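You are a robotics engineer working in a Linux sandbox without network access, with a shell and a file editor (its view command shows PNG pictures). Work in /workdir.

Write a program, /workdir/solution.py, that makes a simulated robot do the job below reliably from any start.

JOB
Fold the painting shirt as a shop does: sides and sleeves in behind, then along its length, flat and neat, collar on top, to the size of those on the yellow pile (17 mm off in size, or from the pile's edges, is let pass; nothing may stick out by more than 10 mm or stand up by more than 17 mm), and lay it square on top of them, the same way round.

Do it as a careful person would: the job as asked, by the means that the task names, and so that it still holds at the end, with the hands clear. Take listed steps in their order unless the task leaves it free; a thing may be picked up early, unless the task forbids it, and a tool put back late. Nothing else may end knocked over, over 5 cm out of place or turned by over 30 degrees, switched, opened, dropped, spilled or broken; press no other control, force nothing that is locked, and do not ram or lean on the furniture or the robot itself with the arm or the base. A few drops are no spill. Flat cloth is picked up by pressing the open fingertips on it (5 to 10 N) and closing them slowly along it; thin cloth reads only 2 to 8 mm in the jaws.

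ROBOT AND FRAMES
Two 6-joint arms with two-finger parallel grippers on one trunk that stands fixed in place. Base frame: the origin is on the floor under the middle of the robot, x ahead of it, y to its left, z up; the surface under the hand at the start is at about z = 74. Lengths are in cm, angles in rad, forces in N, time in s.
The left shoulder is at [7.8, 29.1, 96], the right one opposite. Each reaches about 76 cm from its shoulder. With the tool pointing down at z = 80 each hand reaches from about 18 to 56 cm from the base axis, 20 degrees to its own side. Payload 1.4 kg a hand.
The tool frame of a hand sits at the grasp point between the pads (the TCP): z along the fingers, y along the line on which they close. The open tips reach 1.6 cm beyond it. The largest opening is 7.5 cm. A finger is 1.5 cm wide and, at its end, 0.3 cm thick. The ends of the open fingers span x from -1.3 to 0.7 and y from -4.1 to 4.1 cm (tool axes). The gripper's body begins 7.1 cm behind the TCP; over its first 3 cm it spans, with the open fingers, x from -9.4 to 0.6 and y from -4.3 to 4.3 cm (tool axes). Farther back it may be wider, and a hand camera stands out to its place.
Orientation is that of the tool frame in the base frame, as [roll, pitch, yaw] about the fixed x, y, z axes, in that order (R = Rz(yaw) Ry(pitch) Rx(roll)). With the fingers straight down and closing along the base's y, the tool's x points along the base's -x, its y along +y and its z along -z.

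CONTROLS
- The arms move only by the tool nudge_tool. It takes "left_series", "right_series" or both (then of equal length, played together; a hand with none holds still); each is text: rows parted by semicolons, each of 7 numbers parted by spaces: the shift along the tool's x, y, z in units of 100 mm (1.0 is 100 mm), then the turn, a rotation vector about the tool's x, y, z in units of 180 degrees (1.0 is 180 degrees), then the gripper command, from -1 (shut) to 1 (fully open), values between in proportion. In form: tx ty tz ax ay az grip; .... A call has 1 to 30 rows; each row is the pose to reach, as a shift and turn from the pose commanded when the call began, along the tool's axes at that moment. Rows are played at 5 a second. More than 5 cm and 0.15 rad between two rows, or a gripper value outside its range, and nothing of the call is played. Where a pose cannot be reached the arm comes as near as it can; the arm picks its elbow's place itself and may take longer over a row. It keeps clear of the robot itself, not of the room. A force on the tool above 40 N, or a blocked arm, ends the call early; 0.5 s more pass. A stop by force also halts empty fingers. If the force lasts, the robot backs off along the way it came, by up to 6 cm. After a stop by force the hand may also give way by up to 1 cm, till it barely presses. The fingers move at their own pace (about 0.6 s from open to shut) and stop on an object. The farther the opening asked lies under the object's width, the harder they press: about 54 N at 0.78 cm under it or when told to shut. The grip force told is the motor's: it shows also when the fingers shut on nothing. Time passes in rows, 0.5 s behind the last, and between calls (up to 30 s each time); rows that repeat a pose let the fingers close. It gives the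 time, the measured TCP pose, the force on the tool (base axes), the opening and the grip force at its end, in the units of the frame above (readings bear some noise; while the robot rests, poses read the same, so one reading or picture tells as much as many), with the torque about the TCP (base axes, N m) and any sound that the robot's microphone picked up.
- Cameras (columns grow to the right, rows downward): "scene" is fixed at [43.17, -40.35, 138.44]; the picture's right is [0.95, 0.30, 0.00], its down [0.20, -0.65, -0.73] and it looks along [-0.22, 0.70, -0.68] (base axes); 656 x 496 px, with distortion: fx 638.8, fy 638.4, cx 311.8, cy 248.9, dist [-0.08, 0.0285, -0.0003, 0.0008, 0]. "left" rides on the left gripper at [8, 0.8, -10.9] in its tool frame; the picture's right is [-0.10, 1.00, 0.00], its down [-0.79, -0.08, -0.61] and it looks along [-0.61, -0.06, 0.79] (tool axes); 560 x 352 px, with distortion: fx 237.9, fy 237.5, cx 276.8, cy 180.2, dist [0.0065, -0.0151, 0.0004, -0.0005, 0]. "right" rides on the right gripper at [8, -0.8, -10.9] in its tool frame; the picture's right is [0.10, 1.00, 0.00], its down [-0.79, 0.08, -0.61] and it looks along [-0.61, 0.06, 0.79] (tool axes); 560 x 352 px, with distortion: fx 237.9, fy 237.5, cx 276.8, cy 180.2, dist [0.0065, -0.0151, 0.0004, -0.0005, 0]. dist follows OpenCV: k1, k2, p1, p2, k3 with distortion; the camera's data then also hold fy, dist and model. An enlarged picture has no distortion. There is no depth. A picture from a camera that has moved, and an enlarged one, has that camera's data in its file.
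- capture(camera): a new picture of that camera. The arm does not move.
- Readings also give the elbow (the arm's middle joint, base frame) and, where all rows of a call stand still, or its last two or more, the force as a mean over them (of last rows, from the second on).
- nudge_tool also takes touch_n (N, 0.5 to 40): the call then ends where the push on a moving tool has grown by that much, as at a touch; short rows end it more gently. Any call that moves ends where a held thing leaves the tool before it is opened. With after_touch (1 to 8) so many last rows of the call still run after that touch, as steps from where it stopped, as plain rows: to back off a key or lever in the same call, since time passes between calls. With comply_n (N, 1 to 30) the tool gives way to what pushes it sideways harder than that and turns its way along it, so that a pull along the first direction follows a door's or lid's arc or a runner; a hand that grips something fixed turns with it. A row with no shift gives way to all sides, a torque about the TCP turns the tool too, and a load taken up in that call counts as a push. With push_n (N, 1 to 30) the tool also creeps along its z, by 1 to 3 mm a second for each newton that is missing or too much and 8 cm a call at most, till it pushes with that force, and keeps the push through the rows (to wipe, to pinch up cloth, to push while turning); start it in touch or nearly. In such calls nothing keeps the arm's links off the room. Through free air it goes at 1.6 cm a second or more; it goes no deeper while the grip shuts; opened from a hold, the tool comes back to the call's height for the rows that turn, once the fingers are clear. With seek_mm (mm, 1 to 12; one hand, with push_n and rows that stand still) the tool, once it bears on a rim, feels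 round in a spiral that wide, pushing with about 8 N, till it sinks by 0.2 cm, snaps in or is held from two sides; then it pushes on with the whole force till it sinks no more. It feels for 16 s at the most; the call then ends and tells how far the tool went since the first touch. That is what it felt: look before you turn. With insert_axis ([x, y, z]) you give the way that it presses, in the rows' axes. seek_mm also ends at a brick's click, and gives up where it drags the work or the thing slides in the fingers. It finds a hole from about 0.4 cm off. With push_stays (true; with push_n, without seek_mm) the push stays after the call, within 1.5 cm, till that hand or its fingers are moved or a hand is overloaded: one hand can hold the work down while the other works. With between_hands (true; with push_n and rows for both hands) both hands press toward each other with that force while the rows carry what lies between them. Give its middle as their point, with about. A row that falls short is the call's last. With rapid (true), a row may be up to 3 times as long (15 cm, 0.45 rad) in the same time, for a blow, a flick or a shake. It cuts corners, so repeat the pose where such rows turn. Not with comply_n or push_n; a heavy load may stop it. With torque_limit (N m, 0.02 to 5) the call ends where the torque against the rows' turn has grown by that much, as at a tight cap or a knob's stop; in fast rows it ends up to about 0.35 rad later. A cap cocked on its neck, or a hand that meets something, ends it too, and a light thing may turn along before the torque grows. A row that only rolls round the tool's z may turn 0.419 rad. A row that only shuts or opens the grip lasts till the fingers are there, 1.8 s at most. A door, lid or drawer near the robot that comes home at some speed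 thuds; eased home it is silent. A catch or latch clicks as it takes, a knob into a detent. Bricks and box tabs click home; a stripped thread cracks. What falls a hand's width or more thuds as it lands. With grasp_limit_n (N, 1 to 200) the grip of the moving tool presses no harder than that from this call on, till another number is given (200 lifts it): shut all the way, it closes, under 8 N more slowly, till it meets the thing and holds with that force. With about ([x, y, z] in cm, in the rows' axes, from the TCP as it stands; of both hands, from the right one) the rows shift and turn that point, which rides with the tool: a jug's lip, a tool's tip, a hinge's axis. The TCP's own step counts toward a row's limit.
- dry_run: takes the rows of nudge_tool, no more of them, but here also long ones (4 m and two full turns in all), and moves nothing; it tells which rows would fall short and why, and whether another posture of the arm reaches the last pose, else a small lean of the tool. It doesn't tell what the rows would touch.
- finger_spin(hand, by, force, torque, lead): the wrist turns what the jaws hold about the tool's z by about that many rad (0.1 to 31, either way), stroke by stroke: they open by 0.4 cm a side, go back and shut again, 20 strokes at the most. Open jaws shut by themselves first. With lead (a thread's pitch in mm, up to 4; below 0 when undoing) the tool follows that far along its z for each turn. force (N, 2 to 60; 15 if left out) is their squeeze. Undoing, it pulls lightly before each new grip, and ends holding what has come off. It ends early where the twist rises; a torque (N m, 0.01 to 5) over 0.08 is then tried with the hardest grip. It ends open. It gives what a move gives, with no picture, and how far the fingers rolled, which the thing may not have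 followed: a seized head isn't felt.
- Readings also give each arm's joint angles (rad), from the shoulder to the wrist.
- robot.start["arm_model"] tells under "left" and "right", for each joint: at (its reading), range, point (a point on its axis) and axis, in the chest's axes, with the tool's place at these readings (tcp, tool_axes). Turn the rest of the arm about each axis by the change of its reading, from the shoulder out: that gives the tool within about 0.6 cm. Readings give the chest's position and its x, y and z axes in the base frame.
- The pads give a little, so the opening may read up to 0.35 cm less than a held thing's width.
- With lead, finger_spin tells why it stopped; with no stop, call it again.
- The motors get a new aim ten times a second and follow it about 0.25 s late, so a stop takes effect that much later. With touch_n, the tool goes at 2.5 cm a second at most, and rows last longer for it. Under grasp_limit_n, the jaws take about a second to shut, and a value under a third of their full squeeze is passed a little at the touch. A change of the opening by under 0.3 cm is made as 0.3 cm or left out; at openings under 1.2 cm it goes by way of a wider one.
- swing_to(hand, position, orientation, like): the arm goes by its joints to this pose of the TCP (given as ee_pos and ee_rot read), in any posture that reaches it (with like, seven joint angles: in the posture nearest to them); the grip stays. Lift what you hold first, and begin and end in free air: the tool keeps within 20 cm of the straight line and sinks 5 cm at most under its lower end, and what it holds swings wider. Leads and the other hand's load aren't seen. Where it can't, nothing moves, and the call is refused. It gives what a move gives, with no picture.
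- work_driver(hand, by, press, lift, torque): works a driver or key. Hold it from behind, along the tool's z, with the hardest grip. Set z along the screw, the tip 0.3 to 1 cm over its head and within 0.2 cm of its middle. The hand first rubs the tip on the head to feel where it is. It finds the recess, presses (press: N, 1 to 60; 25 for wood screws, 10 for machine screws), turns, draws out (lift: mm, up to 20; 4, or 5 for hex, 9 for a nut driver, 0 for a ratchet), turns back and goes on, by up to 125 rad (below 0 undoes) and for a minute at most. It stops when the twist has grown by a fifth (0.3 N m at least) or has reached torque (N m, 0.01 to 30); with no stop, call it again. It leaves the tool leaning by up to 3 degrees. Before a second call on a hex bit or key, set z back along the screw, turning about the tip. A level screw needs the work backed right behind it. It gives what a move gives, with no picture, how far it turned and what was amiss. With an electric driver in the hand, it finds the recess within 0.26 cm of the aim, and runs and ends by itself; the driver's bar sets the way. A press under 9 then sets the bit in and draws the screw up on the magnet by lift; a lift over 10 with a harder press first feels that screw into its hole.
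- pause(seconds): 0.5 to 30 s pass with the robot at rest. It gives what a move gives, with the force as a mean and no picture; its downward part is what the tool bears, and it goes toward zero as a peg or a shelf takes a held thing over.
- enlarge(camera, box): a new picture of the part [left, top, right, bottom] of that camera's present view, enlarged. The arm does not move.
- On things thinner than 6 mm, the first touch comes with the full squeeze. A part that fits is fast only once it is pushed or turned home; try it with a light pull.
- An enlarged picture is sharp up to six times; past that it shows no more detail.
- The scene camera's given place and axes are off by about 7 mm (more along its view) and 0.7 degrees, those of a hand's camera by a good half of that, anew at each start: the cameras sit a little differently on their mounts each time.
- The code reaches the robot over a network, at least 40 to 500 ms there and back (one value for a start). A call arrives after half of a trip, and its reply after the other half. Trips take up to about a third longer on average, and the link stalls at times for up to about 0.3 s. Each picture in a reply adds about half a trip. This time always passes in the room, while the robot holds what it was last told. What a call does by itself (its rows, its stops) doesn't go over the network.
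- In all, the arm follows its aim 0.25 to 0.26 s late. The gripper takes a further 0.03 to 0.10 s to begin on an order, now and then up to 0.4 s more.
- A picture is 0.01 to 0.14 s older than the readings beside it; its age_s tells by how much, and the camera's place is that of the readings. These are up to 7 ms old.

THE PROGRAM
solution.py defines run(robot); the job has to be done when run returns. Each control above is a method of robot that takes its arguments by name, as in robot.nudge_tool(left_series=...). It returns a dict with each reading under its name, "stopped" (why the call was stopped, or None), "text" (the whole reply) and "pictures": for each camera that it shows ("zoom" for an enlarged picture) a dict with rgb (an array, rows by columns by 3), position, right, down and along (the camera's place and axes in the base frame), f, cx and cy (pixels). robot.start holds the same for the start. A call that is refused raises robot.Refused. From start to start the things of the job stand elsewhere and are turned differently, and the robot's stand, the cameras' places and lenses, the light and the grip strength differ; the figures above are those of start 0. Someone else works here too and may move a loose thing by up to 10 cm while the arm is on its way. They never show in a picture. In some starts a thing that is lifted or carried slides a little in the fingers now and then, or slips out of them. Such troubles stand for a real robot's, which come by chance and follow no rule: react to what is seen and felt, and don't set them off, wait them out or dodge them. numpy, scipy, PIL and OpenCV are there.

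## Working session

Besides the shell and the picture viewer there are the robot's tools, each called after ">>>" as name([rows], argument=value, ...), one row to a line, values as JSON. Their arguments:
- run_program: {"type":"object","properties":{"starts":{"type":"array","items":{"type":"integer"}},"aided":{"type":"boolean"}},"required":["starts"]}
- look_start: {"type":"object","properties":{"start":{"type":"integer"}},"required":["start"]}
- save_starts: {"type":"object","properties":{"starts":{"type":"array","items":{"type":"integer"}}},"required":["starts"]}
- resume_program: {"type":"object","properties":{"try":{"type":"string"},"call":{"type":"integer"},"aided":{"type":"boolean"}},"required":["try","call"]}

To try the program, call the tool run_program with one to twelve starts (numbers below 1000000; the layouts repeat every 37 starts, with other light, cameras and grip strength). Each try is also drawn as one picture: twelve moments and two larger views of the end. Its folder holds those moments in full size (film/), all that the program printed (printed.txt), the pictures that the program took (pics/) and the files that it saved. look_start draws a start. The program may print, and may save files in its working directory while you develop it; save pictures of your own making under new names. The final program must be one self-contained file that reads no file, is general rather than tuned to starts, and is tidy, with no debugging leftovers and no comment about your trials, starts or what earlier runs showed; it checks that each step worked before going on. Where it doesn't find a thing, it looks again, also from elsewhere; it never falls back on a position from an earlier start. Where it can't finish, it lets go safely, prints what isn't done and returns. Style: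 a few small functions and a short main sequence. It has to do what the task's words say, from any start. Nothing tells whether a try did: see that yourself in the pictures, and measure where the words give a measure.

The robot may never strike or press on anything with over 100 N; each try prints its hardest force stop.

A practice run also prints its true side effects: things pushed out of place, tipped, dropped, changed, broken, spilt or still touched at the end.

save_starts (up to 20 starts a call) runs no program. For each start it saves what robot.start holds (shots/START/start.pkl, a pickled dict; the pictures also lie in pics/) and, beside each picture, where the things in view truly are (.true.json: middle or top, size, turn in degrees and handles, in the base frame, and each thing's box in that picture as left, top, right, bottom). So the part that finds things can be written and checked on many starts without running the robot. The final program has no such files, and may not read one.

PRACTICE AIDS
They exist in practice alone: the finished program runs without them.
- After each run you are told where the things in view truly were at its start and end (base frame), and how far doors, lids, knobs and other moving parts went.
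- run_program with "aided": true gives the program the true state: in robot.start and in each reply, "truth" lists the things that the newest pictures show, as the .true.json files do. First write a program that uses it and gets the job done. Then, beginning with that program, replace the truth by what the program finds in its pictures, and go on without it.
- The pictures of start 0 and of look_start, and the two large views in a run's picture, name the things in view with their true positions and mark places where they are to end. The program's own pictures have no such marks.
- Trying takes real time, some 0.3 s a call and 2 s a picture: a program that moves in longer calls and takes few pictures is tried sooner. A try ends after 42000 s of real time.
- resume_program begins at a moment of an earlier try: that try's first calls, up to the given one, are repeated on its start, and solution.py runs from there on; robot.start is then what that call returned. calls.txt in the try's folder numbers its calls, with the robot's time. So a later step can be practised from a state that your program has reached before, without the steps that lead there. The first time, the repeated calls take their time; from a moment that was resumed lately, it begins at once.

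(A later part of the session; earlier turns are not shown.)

View /workdir/pics/m.png

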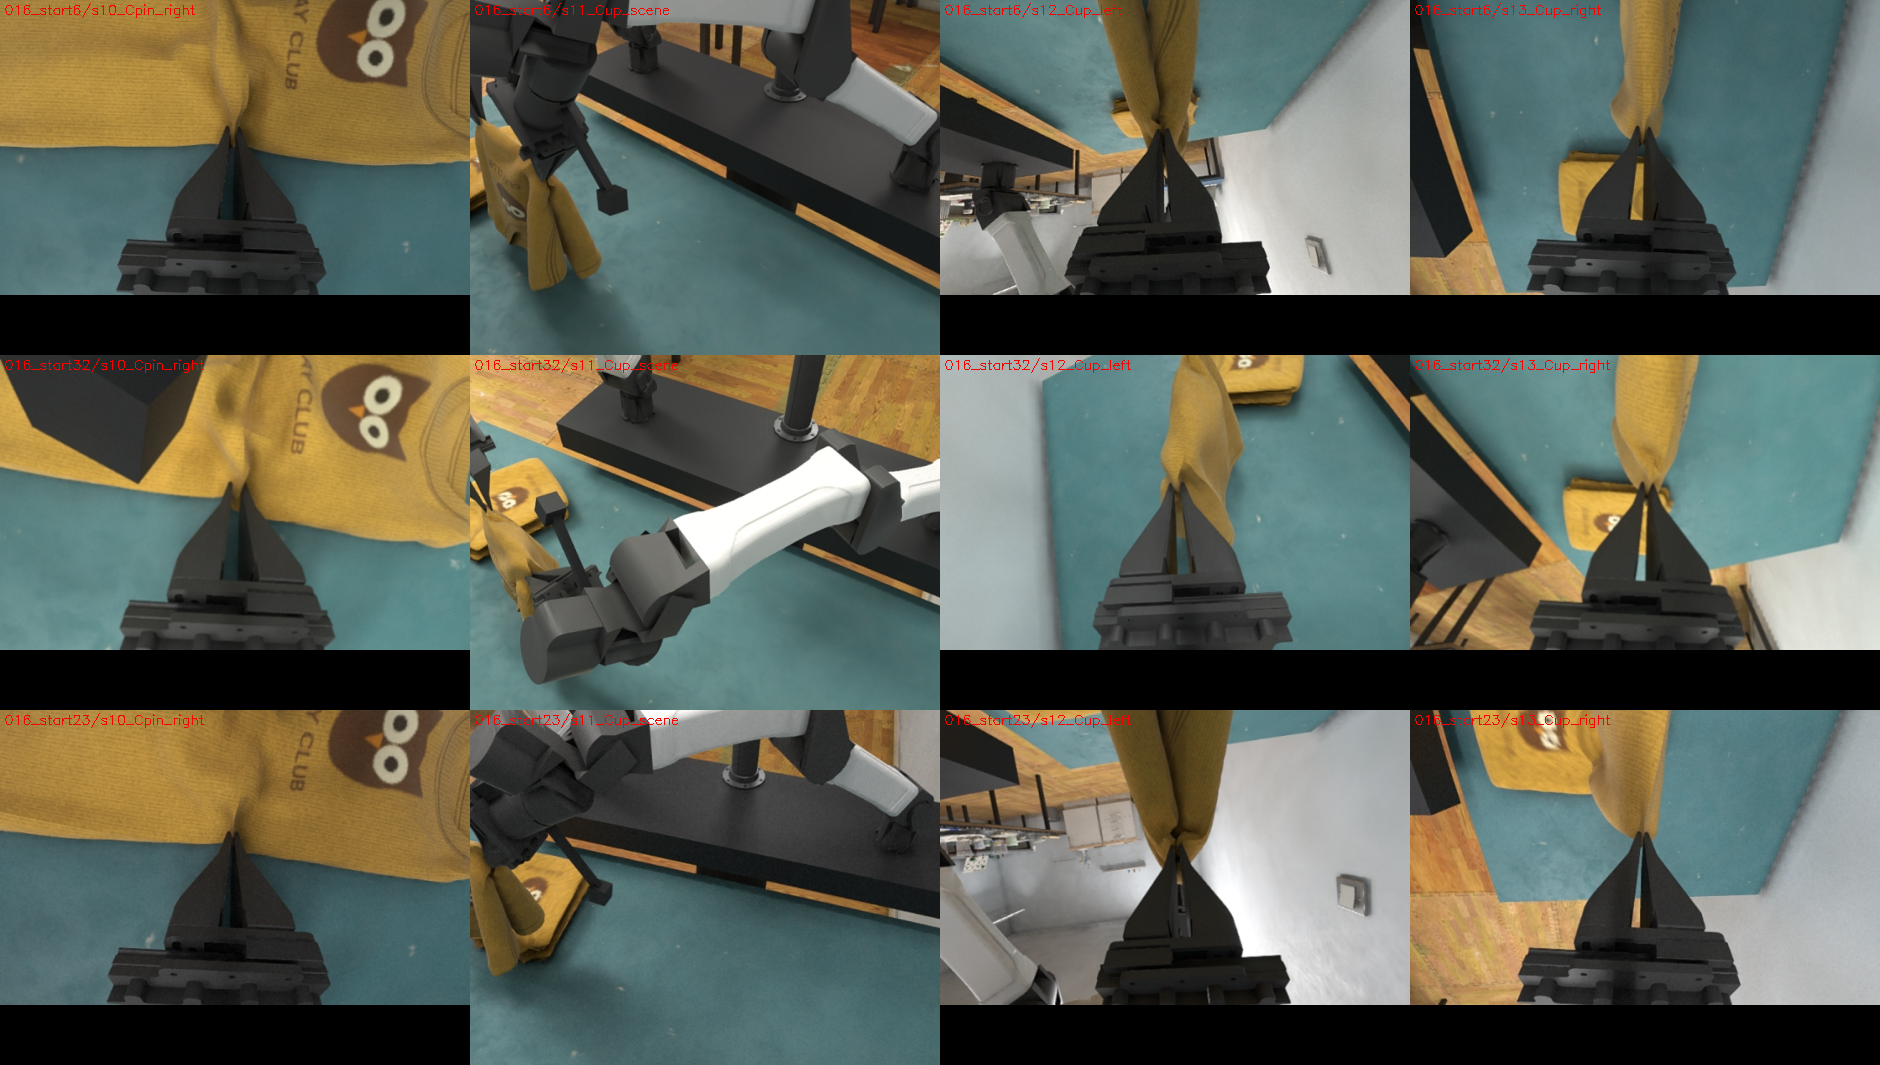

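```bash
cd /workdir && for s in 0 22 23 3 31 32 34 35 6 7 8 9; do echo "== $s"; grep -E '^(A|B|C) t' runs/016_start$s/log.txt | sed 's/ t [0-9.]* corners//; s/[],[]//g' | tr '\n' '|'; echo; done; grep -E '^(press|shut)' runs/016_start32/log.txt runs/016_start3/log.txt | cut -d: -f2
```

```text
== 0
A 0.3 3.6 0.1 -16.8 34.4 -26.5 33.4 -6.3 43.3 -2.1 top 76.5|B -0.0 0.4 0.5 -5.7 34.5 2.1 32.5 -7.5 42.5 -2.3 top 76.8|C 8.9 3.9 3.7 -12.5 7.8 -1.8 3.0 -0.9 10.1 1.2 top 82.7|
== 22
A 1.2 1.7 0.2 -16.7 34.9 -26.4 35.3 -2.6 43.4 -1.4 top 76.2|B 1.5 -0.5 0.8 -7.7 35.1 0.8 35.9 -5.6 43.3 -4.0 top 76.9|C 5.4 17.1 6.6 -0.3 8.9 5.8 5.7 10.2 10.8 12.5 top 81.8|
== 23
A 0.5 1.9 0.1 -16.8 34.9 -25.1 34.7 -1.8 42.8 0.1 top 76.2|B -0.3 0.1 -1.1 -5.7 33.1 2.9 34.8 -4.5 41.6 -1.0 top 76.4|C 7.9 6.3 6.2 -7.4 7.5 -3.0 5.8 0.4 12.0 1.7 top 82.1|
== 3
A 0.3 1.5 -0.3 -16.0 34.3 -25.7 33.6 -3.3 42.8 -0.4 top 76.3|B 0.7 0.2 0.8 -5.7 34.6 1.8 33.9 -6.5 43.1 -3.3 top 76.5|C -0.8 31.0 -1.1 18.0 1.0 25.9 -2.2 24.7 3.7 28.4 top 78.0|
== 31
A 0.5 3.1 -0.5 -16.4 34.1 -26.4 34.2 -5.4 42.9 -1.6 top 76.2|B 0.5 -0.7 0.4 -5.4 35.2 0.5 34.9 -7.3 42.9 -2.5 top 76.4|C 5.6 14.6 5.0 -0.6 7.5 7.4 6.5 9.5 11.0 9.9 top 82.2|
== 32
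A 1.3 1.9 1.2 -16.1 36.1 -24.8 35.3 -4.4 44.1 0.7 top 76.5|B 2.2 0.1 1.6 -3.5 36.1 3.4 36.0 -7.2 44.4 -1.5 top 76.7|C -1.1 34.3 -2.2 19.2 0.3 24.8 -1.9 27.0 2.8 31.4 top 77.9|
== 34
A -0.2 3.3 -1.2 -15.9 33.3 -25.5 33.5 -5.4 41.9 -0.3 top 76.1|B -0.9 2.5 -1.2 -5.3 32.4 4.0 33.1 -6.8 41.3 -0.4 top 76.2|C 9.0 5.6 2.7 -9.8 7.3 -5.1 8.4 1.8 11.4 1.8 top 82.2|
== 35
A 1.0 2.3 0.4 -16.3 35.2 -25.4 35.5 -4.0 43.4 -0.1 top 76.2|B 0.6 -2.3 0.3 -4.2 34.9 1.2 35.0 -8.3 42.5 -2.0 top 76.5|C 7.7 10.6 5.5 -3.9 8.1 2.5 5.3 2.1 11.6 5.4 top 82.0|
== 6
A 0.7 4.1 0.7 -16.5 35.5 -25.7 35.1 -3.7 43.6 -0.4 top 77.0|B 0.9 3.9 0.8 -4.9 34.9 2.4 34.4 -4.6 43.4 -2.1 top 76.6|C -1.7 40.5 -0.5 19.7 -1.2 25.9 -3.3 28.8 2.3 27.6 top 77.9|
== 7
A -0.1 17.0 0.8 -2.8 35.3 4.7 34.8 25.7 43.0 0.4 top 76.8|B 0.1 3.8 1.7 -0.9 35.4 6.4 34.4 -1.4 43.2 2.3 top 76.9|C 6.8 10.0 6.3 -7.9 7.6 -7.3 9.0 4.8 12.4 3.7 top 82.2|
== 8
A 0.9 2.0 1.1 -15.4 36.0 -24.2 35.3 -4.7 43.8 1.3 top 76.6|B 0.1 -0.2 0.2 -4.7 33.6 2.1 34.7 -7.1 42.4 -0.7 top 76.6|C 5.7 20.3 5.9 4.9 7.3 10.7 4.3 13.7 10.0 15.3 top 82.0|
== 9
A 1.2 2.2 -0.5 -15.7 33.3 -27.4 33.7 -3.5 43.6 -2.9 top 76.6|B 0.8 -1.3 -0.2 -6.8 33.8 -0.3 33.5 -6.1 42.9 -3.6 top 76.6|C 7.7 11.4 6.0 -6.8 5.9 5.2 6.9 9.1 10.9 4.0 top 82.0|
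press left -0.40 0.02 7.0 right -0.40 0.46 8.9
shut 43.2 left 0.34 [ 0.5 -0.1  0. ] right 0.50 [-0.3  0.2  0.5]
press left -0.40 0.23 4.4 right -0.40 0.21 12.7
press left -0.72 0.09 4.4 right -0.17 0.21 9.6
press left -1.04 0.05 7.8 right -0.10 0.28 7.6
shut 75.4 left 0.45 [ 1.1 -0.2  0.1] right 0.50 [-0.1  0.2  0.2]
press left -0.40 0.08 9.4 right -0.40 0.47 5.5
press left -0.38 0.08 9.2 right -0.65 0.41 6.3
press left -0.37 0.08 9.0 right -0.84 0.44 6.3
press left -0.37 0.08 9.2 right -1.03 0.37 7.4
shut 116.2 left 0.62 [ 0.1 -0.1  0.1] right 0.67 [0.5 1.1 0.4]
press left -0.40 0.21 6.3 right -0.40 0.52 15.3
press left -0.73 0.11 6.5 right -0.15 0.55 12.3
press left -1.04 0.04 8.6 right -0.05 0.56 9.4
shut 53.2 left 0.38 [ 1.  -0.5  0.1] right 0.34 [-0.2  0.3  0.6]
press left -0.40 0.24 1.8 right -0.40 0.45 14.4
press left -1.13 0.03 7.9 right -0.19 0.45 12.3
shut 84.5 left 0.27 [ 1.2 -0.3  0.1] right 0.21 [-0.2  0.3  0.4]
press left -0.40 0.06 10.2 right -0.40 0.75 10.4
shut 118.2 left 0.40 [ 0.6 -0.6  0.1] right 0.36 [0.4 1.1 0.8]
```

```bash
cd /workdir && ls && wc -l src/*.py && cat src/core.py
```

```text
build.py
common.py
crop.py
kin.py
m1.txt
m2.txt
mkstate32.py
mkviews.py
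mock.py
mont.py
old
pics
runs
shots
solution.py
src
start0
summ.py
t1.py
t10.py
t11.py
t2.py
t3.py
t4.py
t5.py
t6.py
t7.py
t8.py
t9.py
vis.py
  399 src/core.py
   70 src/dbg.py
   15 src/e1.py
   18 src/e2.py
   55 src/e3.py
   11 src/e4.py
   33 src/e5.py
   40 src/e6.py
  161 src/plan.py
   38 src/see.py
  840 total
from itertools import product

import cv2
import numpy as np
from scipy import ndimage as ndi
from scipy.optimize import least_squares
from scipy.spatial.transform import Rotation

TABLE = 74.0
CLOTH = 74.25
UP = np.array([0.0, 0.0, 1.0])
TIP = np.array([0.2, 0.0, 1.6])     # between the fingertips, in tool axes
OPEN = 7.5
JOINTS = [0, 1, 3, 4, 5, 6]
PARKED = np.array([-0.3, -0.1, 1.9, 1.1, 1.57, 0.0])
# Half outline of the spread shirt: (from the hem, from the centre line).
HALF = np.array([(0, 16.65), (26.4, 16.65), (24.8, 20.7), (33.9, 26.1), (41, 14.5),
                 (44.2, 6.4), (45.2, 5.4), (44, 3.5), (43.5, 0)])
OUTLINE = np.r_[HALF, (HALF[:-1] * [1, -1])[::-1]]


class Failed(Exception):
    """A step could not be done."""


class Slipped(Failed):
    """The cloth left a hand."""


# ---------------------------------------------------------------- geometry

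def turn(vector):
    return cv2.Rodrigues(np.asarray(vector, float))[0]


def turn_vector(matrix):
    return Rotation.from_matrix(matrix).as_rotvec()


def unit(vector):
    return vector / np.linalg.norm(vector, axis=-1, keepdims=True)


def heading(angle):
    return np.array([np.cos(angle), np.sin(angle), 0.0])


class Frame:
    """A place on the table: u points toward the collar, v to the left of it."""

    def __init__(self, x, y, angle):
        self.origin = np.array([x, y, TABLE])
        self.angle = angle
        self.u, self.v = heading(angle), heading(angle + np.pi / 2)

    def at(self, a, b, height=0.0):
        return self.origin + a * self.u + b * self.v + height * UP

    def local(self, points):
        return (points - self.origin) @ np.array([self.u, self.v]).T


def outside(points, polygon):
    """Signed distance of each point from a clockwise polygon; outside is positive."""
    sides = np.roll(polygon, -1, 0) - polygon
    rel = points[:, None] - polygon
    share = np.clip((rel * sides).sum(2) / (sides * sides).sum(1), 0, 1)
    gap = rel - share[..., None] * sides
    length = np.linalg.norm(gap, axis=2)
    i, k = np.arange(len(points)), length.argmin(1)
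    return length[i, k] * np.sign(gap[i, k, 1] * sides[k, 0] - gap[i, k, 0] * sides[k, 1])


def minimise(miss, seed, low, high):
    """Least squares within bounds; miss takes a stack of trial values."""
    def slope(x):
        values = miss(x + 1e-6 * np.eye(len(x) + 1, len(x)))
        return (values[:-1] - values[-1]).T / 1e-6
    return least_squares(lambda x: miss(x[None])[0], np.clip(seed, low + 1e-3, high - 1e-3), slope,
                         (low, high), max_nfev=40, ftol=1e-3, xtol=1e-5).x


# -------------------------------------------------------------------- arms

class Arm:
    """Kinematics of one arm, with the errors of its joints and of its camera's mount."""

    def __init__(self, name, start):
        model = start["arm_model"][name]
        self.name, self.side = name, 1 if name == "left" else -1
        chest = np.array(start["chest position"])
        self.zero = np.array(model["at"])[JOINTS]
        self.low, self.high = np.array(model["range"])[JOINTS].T
        self.points = np.array(model["point"])[JOINTS] + chest
        self.axes = np.array([unit(a) for a in np.array(model["axis"])[JOINTS]])
        self.tool = Rotation.from_matrix(np.array(model["tool_axes"]).T).as_matrix()
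        self.tip = np.array(model["tcp"]) + chest + self.tool @ TIP
        self.offset, self.mount = np.zeros(6), np.zeros(6)
        self.read(start)
        self.aim, self.opening = self.joints, OPEN
        tip, axes = self.forward(self.joints)
        eye, view = given_pose(start["pictures"][name])
        self.eye, self.view = axes.T @ (eye - tip), axes.T @ view

    def read(self, reply):
        self.joints = np.array(reply[self.name + "_joint angles"])[JOINTS]
        self.force = np.array(reply[self.name + "_ft_force"])
        self.width = reply[self.name + "_grip_width"]

    def chain(self, joints):
        """Fingertips, tool axes and a point on each joint, for one posture or a stack of them."""
        angles = (np.asarray(joints) - self.zero)[..., None, None]
        cross = np.cross(np.eye(3), self.axes[:, None])
        spins = np.eye(3) + np.sin(angles) * cross + (1 - np.cos(angles)) * (cross @ cross)
        rot, points = np.eye(3), [self.points[0] + 0 * angles[..., 0, 0, :]]
        for i, link in enumerate(np.diff(np.r_[self.points, [self.tip]], axis=0)):
            rot = rot @ spins[..., i, :, :]
            points.append(points[-1] + rot @ link)
        return points[-1], rot @ self.tool, np.stack(points, axis=-2)

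    def forward(self, joints):
        return self.chain(joints)[:2]

    def pose(self):
        """Where the fingertips truly are, and the tool's axes."""
        return self.forward(self.joints + self.offset)

    def aimed(self):
        return self.forward(self.aim + self.offset)

    def rows_between(self, first, second):
        (p, a), (q, b) = self.forward(first), self.forward(second)
        return 1 + int(max(np.linalg.norm(q - p) / 4.5, np.linalg.norm(turn_vector(a.T @ b)) / 0.14))

    def camera(self, joints, mount):
        tip, axes = self.forward(joints)
        return tip + axes @ (self.eye + mount[:3]), axes @ turn(mount[3:]) @ self.view

    def solve(self, tip, axes, seed):
        """The joint readings that truly give this pose, as nearly as the arm can."""
        def miss(joints):
            at, rot = self.forward(joints + self.offset)
            return np.c_[at - tip, 6 * (rot - axes).reshape(-1, 9)]
        return minimise(miss, seed, self.low + 0.005, self.high - 0.005)

    def shifted(self, joints, shift):
        tip, axes = self.forward(joints + self.offset)
        return self.solve(tip + shift, axes, joints)

    def solve_view(self, eye, target, roll):
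        """Joint readings that put the camera near eye, with target above the fingers."""
        def miss(joints):
            at, view = self.camera(joints + self.offset, self.mount)
            sight = view @ unit(np.array([0, -0.36, 1.0]))
            return np.c_[at - eye, 100 * (sight - unit(target - at)), 4 * (joints[:, 5] - roll)]
        return minimise(miss, [0.3, 0.3, 1.4, 1.2, 1.5, roll], self.low + 0.06, self.high - 0.06)


def hand_axes(yaw, lean=0.0, tilt=0.0):
    """Fingers down, the camera looking along yaw; leant that way, then tilted to its left."""
    return turn(UP * yaw) @ turn([tilt, 0, 0]) @ turn([0, -lean, 0]) @ np.diag([-1.0, 1.0, -1.0])


class Rig:
    """Both arms, moved by the true poses of their fingertips."""

    def __init__(self, robot):
        self.robot = robot
        self.left, self.right = self.arms = [Arm(name, robot.start) for name in ("left", "right")]

    def take(self, reply, moved):
        for arm in self.arms:
            arm.read(reply)
        self.t = reply["t"]  #DEBUG
        if reply["stopped"] or "out of reach" in reply["text"]:
            print("STOP", reply["stopped"], [l for l in reply["text"].split("\n") if "out of reach" in l or "force" in l or "width" in l])  #DEBUG
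            for arm in moved:
                arm.aim = arm.joints
            why = reply["stopped"] or "out of reach"
            raise (Slipped if "left the tool" in why else Failed)("a move ended early: " + why)

    def swing(self, arm, joints):
        tip, axes = arm.forward(joints)
        reply = self.robot.swing_to(
            hand=arm.name, position=(tip - axes @ TIP).tolist(),
            orientation=Rotation.from_matrix(axes).as_euler("xyz").tolist(),
            like=np.insert(joints, 2, 0.0).tolist())
        arm.aim = joints
        self.take(reply, [arm])

    def park(self, arm):
        self.swing(arm, PARKED)

    def series(self, arm, rows):
        tip0, axes0 = arm.forward(arm.aim)
        text = []
        for *joints, opening in rows:
            tip, axes = arm.forward(joints)
            shift = axes0.T @ (tip - axes @ TIP - tip0) + TIP
            row = [*shift / 10, *turn_vector(axes0.T @ axes) / np.pi, 2 * opening / OPEN - 1]
            text.append(" ".join("%.5f" % value for value in row))
        return "; ".join(text)

    def play(self, rows):
        """Play {arm: [(joints, opening), ...]}, adding rows where a step is too long."""
        full = {arm: [np.r_[arm.aim, arm.opening]] for arm in rows}
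        for step in zip(*rows.values()):
            count = max(arm.rows_between(full[arm][-1][:6], row[0]) for arm, row in zip(rows, step))
            for arm, row in zip(rows, step):
                full[arm].extend(np.linspace(full[arm][-1], np.r_[row], count + 1)[1:])
        for first in range(1, len(full[arm]), 30):
            part = {arm: full[arm][first:first + 30] for arm in rows}
            reply = self.robot.nudge_tool(**{arm.name + "_series": self.series(arm, part[arm]) for arm in rows})
            for arm in rows:
                arm.aim, arm.opening = part[arm][-1][:6], part[arm][-1][6]
            self.take(reply, rows)

    def picture(self, name):
        return self.robot.capture(camera=name)["pictures"][name]


# ------------------------------------------------------------------ vision

def given_pose(picture):
    axes = np.array([picture["right"], picture["down"], picture["along"]]).T
    return np.array(picture["position"], float), Rotation.from_matrix(axes).as_matrix()


def rays(picture, pixels):
    if not len(pixels):
        return np.zeros((0, 3))
    lens = np.array([[picture["f"], 0, picture["cx"]],
                     [0, picture.get("fy", picture["f"]), picture["cy"]], [0, 0, 1]])
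    flat = cv2.undistortPoints(np.asarray(pixels, float).reshape(-1, 1, 2), lens,
                               np.array(picture.get("dist", np.zeros(5)), float))[:, 0]
    return np.c_[flat, np.ones(len(flat))]


def on_plane(sights, camera, height):
    eye, view = camera
    world = sights @ view.T
    return eye + world * ((height - eye[2]) / np.minimum(world[:, 2], -1e-3))[:, None]


def colours(picture):
    """Masks of the yellow cloth and of the table, and how yellow each pixel is."""
    red, green, blue = cv2.split(cv2.GaussianBlur(picture["rgb"].astype(np.float32), (0, 0), 0.8))
    warmth = (red - blue) / (red + blue + 10)
    cloth = ndi.binary_dilation((warmth > 0.2) & (green > 1.3 * blue), iterations=2) & (warmth > 0.1)
    table = (red < 0.85 * green) & (red < 0.85 * blue) & (green > 35)
    return ndi.binary_opening(cloth, iterations=2), table, red - blue


def edge_sights(picture):
    """Lines of sight to where yellow cloth borders on the table."""
    cloth, table, yellow = colours(picture)
    row, col = np.nonzero(cloth & ~ndi.binary_erosion(cloth, border_value=1))
    slope = np.gradient(cv2.GaussianBlur(cloth.astype(np.float32), (0, 0), 2))
    out = -np.array([slope[0][row, col], slope[1][row, col]])
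    out /= np.linalg.norm(out, axis=0) + 1e-9
    at = np.array([row, col], float)
    keep = np.all([ndi.map_coordinates(table, at + d * out, order=0) for d in (4, 6)], axis=0)
    at, out = at[:, keep], out[:, keep]
    across = at[..., None] + out[..., None] * np.arange(-3, 3.1, 0.5)
    level = ndi.map_coordinates(yellow, across, order=1, mode="nearest")
    level = np.clip((level - level[:, -1:]) / (level[:, :1] - level[:, -1:] + 1e-6), 0, 1)
    return rays(picture, (at + (level.sum(1) / 2 - 3.25) * out)[::-1].T)


def fingertip_sights(pictures):
    """Lines of sight to the two open fingertips: what stays grey in all of a hand's pictures."""
    colour = np.mean([np.ptp(p["rgb"].astype(np.float32), axis=2) for p in pictures], axis=0)
    colour = cv2.GaussianBlur(colour, (0, 0), 0.7)
    cx, cy, f = (pictures[0][key] for key in ("cx", "cy", "f"))
    tips = []
    for side in (-1, 1):
        left, top = int(cx + side * 0.27 * f) - 35, int(cy - 0.13 * f) - 35
        window = colour[top:top + 80, left:left + 70]
        labels = ndi.label(window < (np.median(window[:10]) + np.percentile(window, 5)) / 2)[0]
        row, col = np.nonzero(labels == np.bincount(labels[-1])[1:].argmax() + 1)
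        tips.append((left + col[row <= row.min() + 2].mean(), top + row.min() - 0.5))
    return rays(pictures[0], tips)


def rough_shirt(points):
    """The frame (origin in the middle of the hem) whose outline meets the most edge points."""
    size = 200
    cells = np.round(points[:, :2] + [40, 100]).astype(int)
    cells = cells[((cells >= 0) & (cells < size)).all(1)]
    empty = np.ones((size, size), bool)
    empty[cells[:, 0], cells[:, 1]] = False
    near = np.exp(-(ndi.distance_transform_edt(empty) / 2.0) ** 2).astype(np.float32)
    best = []
    for angle in np.radians(np.arange(-180, 180, 4)):
        corners = OUTLINE @ turn(UP * angle)[:2, :2].T + 50
        stencil = cv2.polylines(np.zeros((101, 101), np.float32),
                                [np.int32(corners[:, ::-1].round())], True, 1.0)
        score = cv2.filter2D(near, -1, stencil / stencil.sum(), borderType=cv2.BORDER_CONSTANT)
        x, y = np.unravel_index(score.argmax(), score.shape)
        best.append((score.max(), x - 40.0, y - 100.0, angle))
    return Frame(*max(best)[1:])


def outline_miss(sights, camera, frame):
    """How far each line of sight misses the spread shirt's outline, in hand-camera pixels."""
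    points = on_plane(sights, camera, CLOTH)
    return outside(frame.local(points), OUTLINE) * 240 / np.linalg.norm(points - camera[0], axis=1)


def thin(items, count):
    return items[::max(1, len(items) // count)]


def calibrate(rig, shirt):
    """Look at the shirt from many postures; fit its place and the errors of both arms."""
    views, tips = [], []
    for arm in rig.arms:
        pictures = []
        for back, out, up, roll in ((20, 16, 40, -1.5), (6, 8, 36, -1.7), (20, 6, 30, -0.4),
                                    (22, -4, 34, 0.7), (10, 0, 26, 0.9), (2, 4, 34, 1.7),
                                    (18, 14, 44, 1.6)):
            middle = shirt.at(23, 0)
            eye = middle + [-back, out * arm.side, up]
            try:
                rig.swing(arm, arm.solve_view(eye, middle, roll))
            except rig.robot.Refused as e:
                print("refused", e)  #DEBUG
                continue
            pictures.append(rig.picture(arm.name))
            views.append((arm, arm.joints, edge_sights(pictures[-1])))
        tips.append(fingertip_sights(pictures))
        rig.park(arm)
    scene = rig.picture("scene")
    rig.cal = (views, tips, scene, shirt)  #DEBUG
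    return fit_errors(rig, views, tips, scene, shirt)


def fit_errors(rig, views, tips, scene, shirt):
    degree = np.radians(1)
    mount_spread = np.r_[[0.3] * 3, [0.4 * degree] * 3]
    play = degree * np.array([0.15, 0.2, 0.2, 0.4, 0.4, 0.7])
    spread = np.r_[50, 50, 1, np.tile(np.r_[degree * np.array([1.2, 1, 1.5, 2.5, 2, 2]), mount_spread], 2),
                   1.7 * mount_spread, np.tile(play, len(views))]
    guess = np.zeros(len(spread))
    guess[:3] = *shirt.origin[:2], shirt.angle
    eye, view = given_pose(scene)

    def near(sights, camera):
        return thin(sights[abs(outline_miss(sights, camera, shirt)) < 40], 60)

    def scene_term(x, sights=near(edge_sights(scene), (eye, view))):
        return 2 * outline_miss(sights, (eye + x[3:6], turn(x[6:]) @ view), Frame(*x[:3]))

    def view_term(arm, joints, sights):
        sights = near(sights, arm.camera(joints + arm.offset, arm.mount))
        return lambda x: outline_miss(sights, arm.camera(joints + x[3:9] + x[15:], x[9:15]), Frame(*x[:3]))

    def tip_term(arm, sights):
        def miss(x):
            seen = (np.array([[0.3, -3.9, 0], [0.3, 3.9, 0]]) - arm.eye - x[:3]) @ turn(x[3:]) @ arm.view
            return 240 * (seen[:, :2] / seen[:, 2:] - sights[:, :2]).ravel()
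        return miss

    terms = [(np.r_[0:3, 27:33], scene_term)]
    for i, (arm, joints, sights) in enumerate(views):
        first = 3 + 12 * rig.arms.index(arm)
        terms.append((np.r_[0:3, first:first + 12, 33 + 6 * i:39 + 6 * i], view_term(arm, joints, sights)))
    for i, arm in enumerate(rig.arms):
        terms.append((np.r_[9 + 12 * i:15 + 12 * i], tip_term(arm, tips[i])))
    x = robust_fit(terms, guess, spread, (20, 10, 5, 3, 2, 1, 1, 1))
    for arm, errors in zip(rig.arms, x[3:27].reshape(2, 12)):
        arm.offset, arm.mount = errors[:6], errors[6:]
        print(arm.name, np.degrees(arm.offset).round(1), arm.mount[:3].round(2), np.degrees(arm.mount[3:]).round(1))  #DEBUG
    rig.scene = eye + x[27:30], turn(x[30:33]) @ view
    print("miss", np.round([np.median(abs(f(x[i]))) for i, f in terms], 1))  #DEBUG
    return Frame(*x[:3])


def robust_fit(terms, guess, spread, scales):
    """Gauss-Newton over terms (indices, function), held to guess by spread; outliers fade out."""
    x = np.array(guess, float)
    for scale in scales:
        normal, pull = np.eye(len(x)), (guess - x) / spread
        for index, function in terms:
            miss = function(x[index])
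            slope = np.array([function(x[index] + nudge) - miss
                              for nudge in np.diag(spread[index] * 1e-5)]) / 1e-5
            weighted = slope / (1 + (miss / scale) ** 2) / scale ** 2
            normal[np.ix_(index, index)] += weighted @ slope.T
            pull[index] -= weighted @ miss
        x += spread * np.linalg.solve(normal, pull)
    return x


def find_shirt(rig):
    points = [on_plane(edge_sights(p), given_pose(p), CLOTH) for p in rig.robot.start["pictures"].values()]
    for arm in rig.arms:
        rig.park(arm)
    return calibrate(rig, rough_shirt(np.concatenate(points)))
```

```bash
cd /workdir && cat src/plan.py src/see.py
```

```text
# ---------------------------------------------------------------- planning

# Balls that cover the hand (place in tool axes, radius) and the arm (link, along, above, radius).
HAND = np.array([(9, 0, -13.8, 1.9), (4, 0, -13.5, 1), (-1.5, 5, -8.8, 1.5), (-1.5, -5, -8.8, 1.5),
                 (-8.4, 3.5, -8.4, 2.1), (-8.4, -3.5, -8.4, 2.1), (-4.5, 0, -11, 3.5), (-4.6, 0, -18, 3.7)])
LINKS = np.array([(1, 11, 0, 3.7), (1, 16, 0, 3.7), (1, 21.5, 0.8, 5.2), (2, 1.5, 3.5, 7.5), (2, 11, 3, 3.8),
                  (2, 16, 2.5, 3.8), (2, 22, 0.8, 4.7), (3, 0.7, -0.3, 5.1), (3, 7.4, 3.1, 3.7), (3, 9.9, 2.3, 3.8)])
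RADII = np.r_[HAND[:, 3], LINKS[:, 3]]


def balls(arm, joints):
    tip, axes, points = arm.chain(np.atleast_2d(joints))
    link = LINKS[:, 0].astype(int)
    along = unit(np.diff(points, axis=1))
    above = np.cross(along, unit(np.cross(UP, along[:, :1])))
    return np.concatenate([tip[:, None] + HAND[:, :3] @ axes.swapaxes(1, 2),
                           points[:, link] + along[:, link] * LINKS[:, 1:2] + above[:, link] * LINKS[:, 2:3]], 1)


def box_gaps(centres, low, high):
    return np.linalg.norm(centres - np.clip(centres, low, high), axis=-1) - RADII


def arm_gaps(first, second):
    return (np.linalg.norm(first[:, :, None] - second[:, None], axis=3) - RADII).min(2) - RADII


def intrusion(rig, postures):
    """How much too near each ball is to the table, the pile, the trunk or the other arm."""
    read = [balls(arm, joints) for arm, joints in postures.items()]
    gaps = []
    for (arm, joints), centres in zip(postures.items(), read):
        true = balls(arm, joints + arm.offset)
        on_pile = np.concatenate([rig.pile.local(true), true[..., 2:]], axis=2)
        gaps += [true[..., 2] - RADII - TABLE - 1.2, box_gaps(on_pile, [-12, -10, 0], [12, 10, 78.2]) - 1.2]
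        gaps += [box_gaps(points, [-20, -49, 0], [15, 49, 85.3]) - 1.8 for points in (true, centres)]
        gaps += [box_gaps(centres, [6, y, 0], [6, y, 97])[:, :count] - 7
                 for y, count in ((30 * arm.side, len(HAND)), (-30 * arm.side, None))]
    if len(read) == 2:
        apart = arm_gaps(*read)
        gaps += [apart - 2.2, 0.025 * (apart.min(1, keepdims=True) - 8)]
    return np.maximum(-np.concatenate(gaps, axis=1), 0)


def reach(rig, goals, seeds, level=False):
    """Joints that bring each hand's fingertips to its goal (tip, axes), leaning as they must."""
    def miss(stack):
        postures = dict(zip(goals, np.split(stack, len(goals), axis=1)))
        terms = [8 * intrusion(rig, postures)]
        for arm, joints in postures.items():
            (tip, axes), (at, rot) = goals[arm], arm.forward(joints + arm.offset)
            terms += [4 * (at - tip), (rot - axes)[..., 1] * ([6, 6, 80] if level else 3),
                      (rot - axes)[..., 2], 60 * np.maximum(0.5 - joints[:, 2:3], 0)]
        return np.concatenate(terms + [0.15 * (stack - seed)], axis=1)
    seed = np.concatenate([seeds[arm] for arm in goals])
    low, high = np.concatenate([(arm.low + 0.04, arm.high - 0.04) for arm in goals], axis=1)
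    best = minimise(miss, seed, low, high)
    return dict(zip(goals, np.split(best, len(goals)))), np.linalg.norm(miss(best[None]))


def first_guess(arm, tip, yaw):
    away = tip - arm.points[0]
    bearing = np.arctan2(away[1], away[0])
    roll = (yaw - bearing + np.pi) % (2 * np.pi) - np.pi
    return np.array([-arm.side * bearing, 0.8, 1.5, 0.7, 1.57, arm.side * roll])


def between(keys, counts):
    """The first key, then the rows from each key to the next, counts of them each time."""
    return np.concatenate([keys[:1]] + [np.linspace(a, b, n + 1)[1:] for a, b, n in zip(keys, keys[1:], counts)])


def trace(rig, grips, rows):
    """Postures along rows (x, y, z, yaw, tilt) of a line, held at {arm: (offset, extra yaw)}."""
    path, misses = [], []
    for *middle, yaw, tilt in rows:
        goals = {arm: (middle + offset * heading(yaw), hand_axes(yaw, 0, tilt) @ turn(UP * extra))
                 for arm, (offset, extra) in grips.items()}
        seeds = path[-1] if path else {arm: first_guess(arm, goals[arm][0], yaw + grips[arm][1]) for arm in grips}
        postures, miss = reach(rig, goals, seeds, level=not path)
        path.append(postures)
        misses.append(miss)
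    return path, np.array(misses)


def plan(rig, rows, choices):
    """The best path along rows, among the choices {arm: offset} and both ways round of each hand."""
    starts = []
    for offsets, extras in product(choices, product((0, np.pi), repeat=2)):
        grips = {arm: (offsets[arm], extra) for arm, extra in zip(offsets, extras)}
        starts.append((trace(rig, grips, rows[:1])[1][0], grips))
    least = min(miss for miss, _ in starts)
    paths = [trace(rig, grips, rows) for miss, grips in starts if miss < least + 1.0]
    path, misses = min(paths, key=lambda found: 2 * found[1][0] + found[1].max())
    print('plan', len(paths), misses[0].round(1), misses.max().round(1), misses.argmax(), misses[-5].round(1), 'gap', np.min([arm_gaps(*[balls(a, q) for a, q in p.items()]).min() for p in path]).round(1))  #DEBUG
    return path


def follow(rig, path, opening=0.0):
    """Move along path; where one arm comes after the other, in steps too short to catch it up."""
    steps = [{arm: arm.aim for arm in path[0]}]
    for postures in path:
        last, count = steps[-1], 1
        if len(postures) == 2:
            ends = [balls(arm, [last[arm], postures[arm]]) for arm in postures]
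            gaps = arm_gaps(ends[0][[0, 1, 0, 1]], ends[1][[0, 1, 1, 0]]).min(1)
            count = int(np.clip(1 + 3.5 * (gaps[:2].min() - gaps.min()) / max(gaps[:2].min() - 1, 1), 1, 5))
        steps += [{arm: last[arm] + (postures[arm] - last[arm]) * (i + 1) / count for arm in last} for i in range(count)]
    rig.play({arm: [(postures[arm], opening) for postures in steps[1:]] for arm in path[0]})


def approach(rig, poses, seeds, opening):
    """Bring the hands above these poses, each from its own side, the nearer one first."""
    follow(rig, [{arm: arm.shifted(arm.aim, 0.1 * UP) for arm in poses}], opening)
    for aside in (5, 10, 16):
        goals = {arm: (tip + [0, aside * arm.side, 9], axes) for arm, (tip, axes) in poses.items()}
        above = reach(rig, goals, seeds)[0]
        try:
            for arm in sorted(poses, key=lambda arm: poses[arm][0][0]):
                rig.swing(arm, above[arm])
            return
        except rig.robot.Refused:
            print('approach refused', aside)  #DEBUG
            continue
    raise Failed("the hands found no way to the shirt")


def pinch(rig, postures, opening, force=8.0):
    """Press the open fingertips on the cloth at these postures and close them along it."""
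    poses = {arm: arm.forward(joints + arm.offset) for arm, joints in postures.items()}
    approach(rig, poses, postures, opening)
    shifts = {arm: 2.0 * UP for arm in postures}

    def go():
        follow(rig, [{arm: arm.shifted(postures[arm], shifts[arm]) for arm in postures}], opening)
    follow(rig, [{arm: arm.shifted(postures[arm], height * UP) for arm in postures} for height in (4, 2)], opening)
    free = {arm: arm.force[2] for arm in postures}
    for arm in postures:
        shifts[arm] = 0.7 * (poses[arm][0] - arm.pose()[0])
        shifts[arm][2] = -0.4
    for _ in range(4):
        go()
        print('press', *['%s %.2f %.2f %.1f' % (a.name, shifts[a][2], a.pose()[0][2] - TABLE, a.force[2] - free[a]) for a in postures])  #DEBUG
        short = {arm: force - (arm.force[2] - free[arm]) for arm in postures}
        if max(short.values()) < 2.5:
            break
        for arm in postures:
            stiffness = 700 / np.linalg.norm((arm.pose()[0] - arm.points[0])[:2])
            shifts[arm][2] -= short[arm] / stiffness
    pressing = {arm: arm.aim for arm in postures}
    for _ in range(3):
        widths = np.r_[np.arange(max(arm.width for arm in postures), 0, -0.7)[1:], 0]
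        try:
            rig.play({arm: [(arm.shifted(pressing[arm], UP * 0.03 * (i % 2)), width)
                            for i, width in enumerate(widths, 1)] for arm in postures})
            break
        except Slipped:
            continue
    print('shut', rig.t, *['%s %.2f %s' % (a.name, a.width, (a.pose()[0] - poses[a][0]).round(1)) for a in postures])  #DEBUG


# --------------------------------------------------------------- measuring

def folded_outline(left, right):
    """The outline with each side either spread (None) or folded at (hem, shoulder) from the middle."""
    def half(fold):
        if fold is None:
            return HALF
        return np.r_[[(0, fold[0]), (44.2 - 0.395 * (fold[1] - 6.4), fold[1])], HALF[5:]]
    return np.r_[half(left), (half(right)[:-1] * [1, -1])[::-1]]


def edge_points(views, height):
    return np.concatenate([thin(on_plane(edge_sights(picture), camera, height), 500) for camera, picture in views])


def fit_outline(points, shape, guess, spread):
    """Fit x, y, angle and the further values that shape takes; also gives each point's miss."""
    def miss(x):
        return outside(Frame(*x[:3]).local(points), shape(x[3:]))
    points = points[miss(np.array(guess)) < 6]
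    x = robust_fit([(np.arange(len(guess)), miss)], np.array(guess), np.array(spread), (4, 3, 2, 1, 1, 0.5, 0.5))
    return Frame(*x[:3]), x[3:], miss(x)


def measure_folds(rig, views, shirt, sides):
    """Where the shirt lies, and how far each folded side's edge is from its middle."""
    def shape(x):
        folds = dict(zip(sides, x.reshape(-1, 2)))
        return folded_outline(folds.get(1), folds.get(-1))
    points = edge_points(views, CLOTH + 0.2)
    points = points[(abs(rig.pile.local(points)) > [13.5, 11.5]).any(1) & (points[:, 0] > 15)]
    count = 2 * len(sides)
    shirt, edges, miss = fit_outline(points, shape, [*shirt.origin[:2], shirt.angle] + [9.45] * count,
                                     [5, 5, 0.2] + [2] * count)
    print('folds', shirt.origin[:2].round(1), np.degrees(shirt.angle).round(1), edges.round(1), np.percentile(miss, [2, 25, 75, 98]).round(1))  #DEBUG
    return shirt, dict(zip(sides, edges.reshape(-1, 2)))
```

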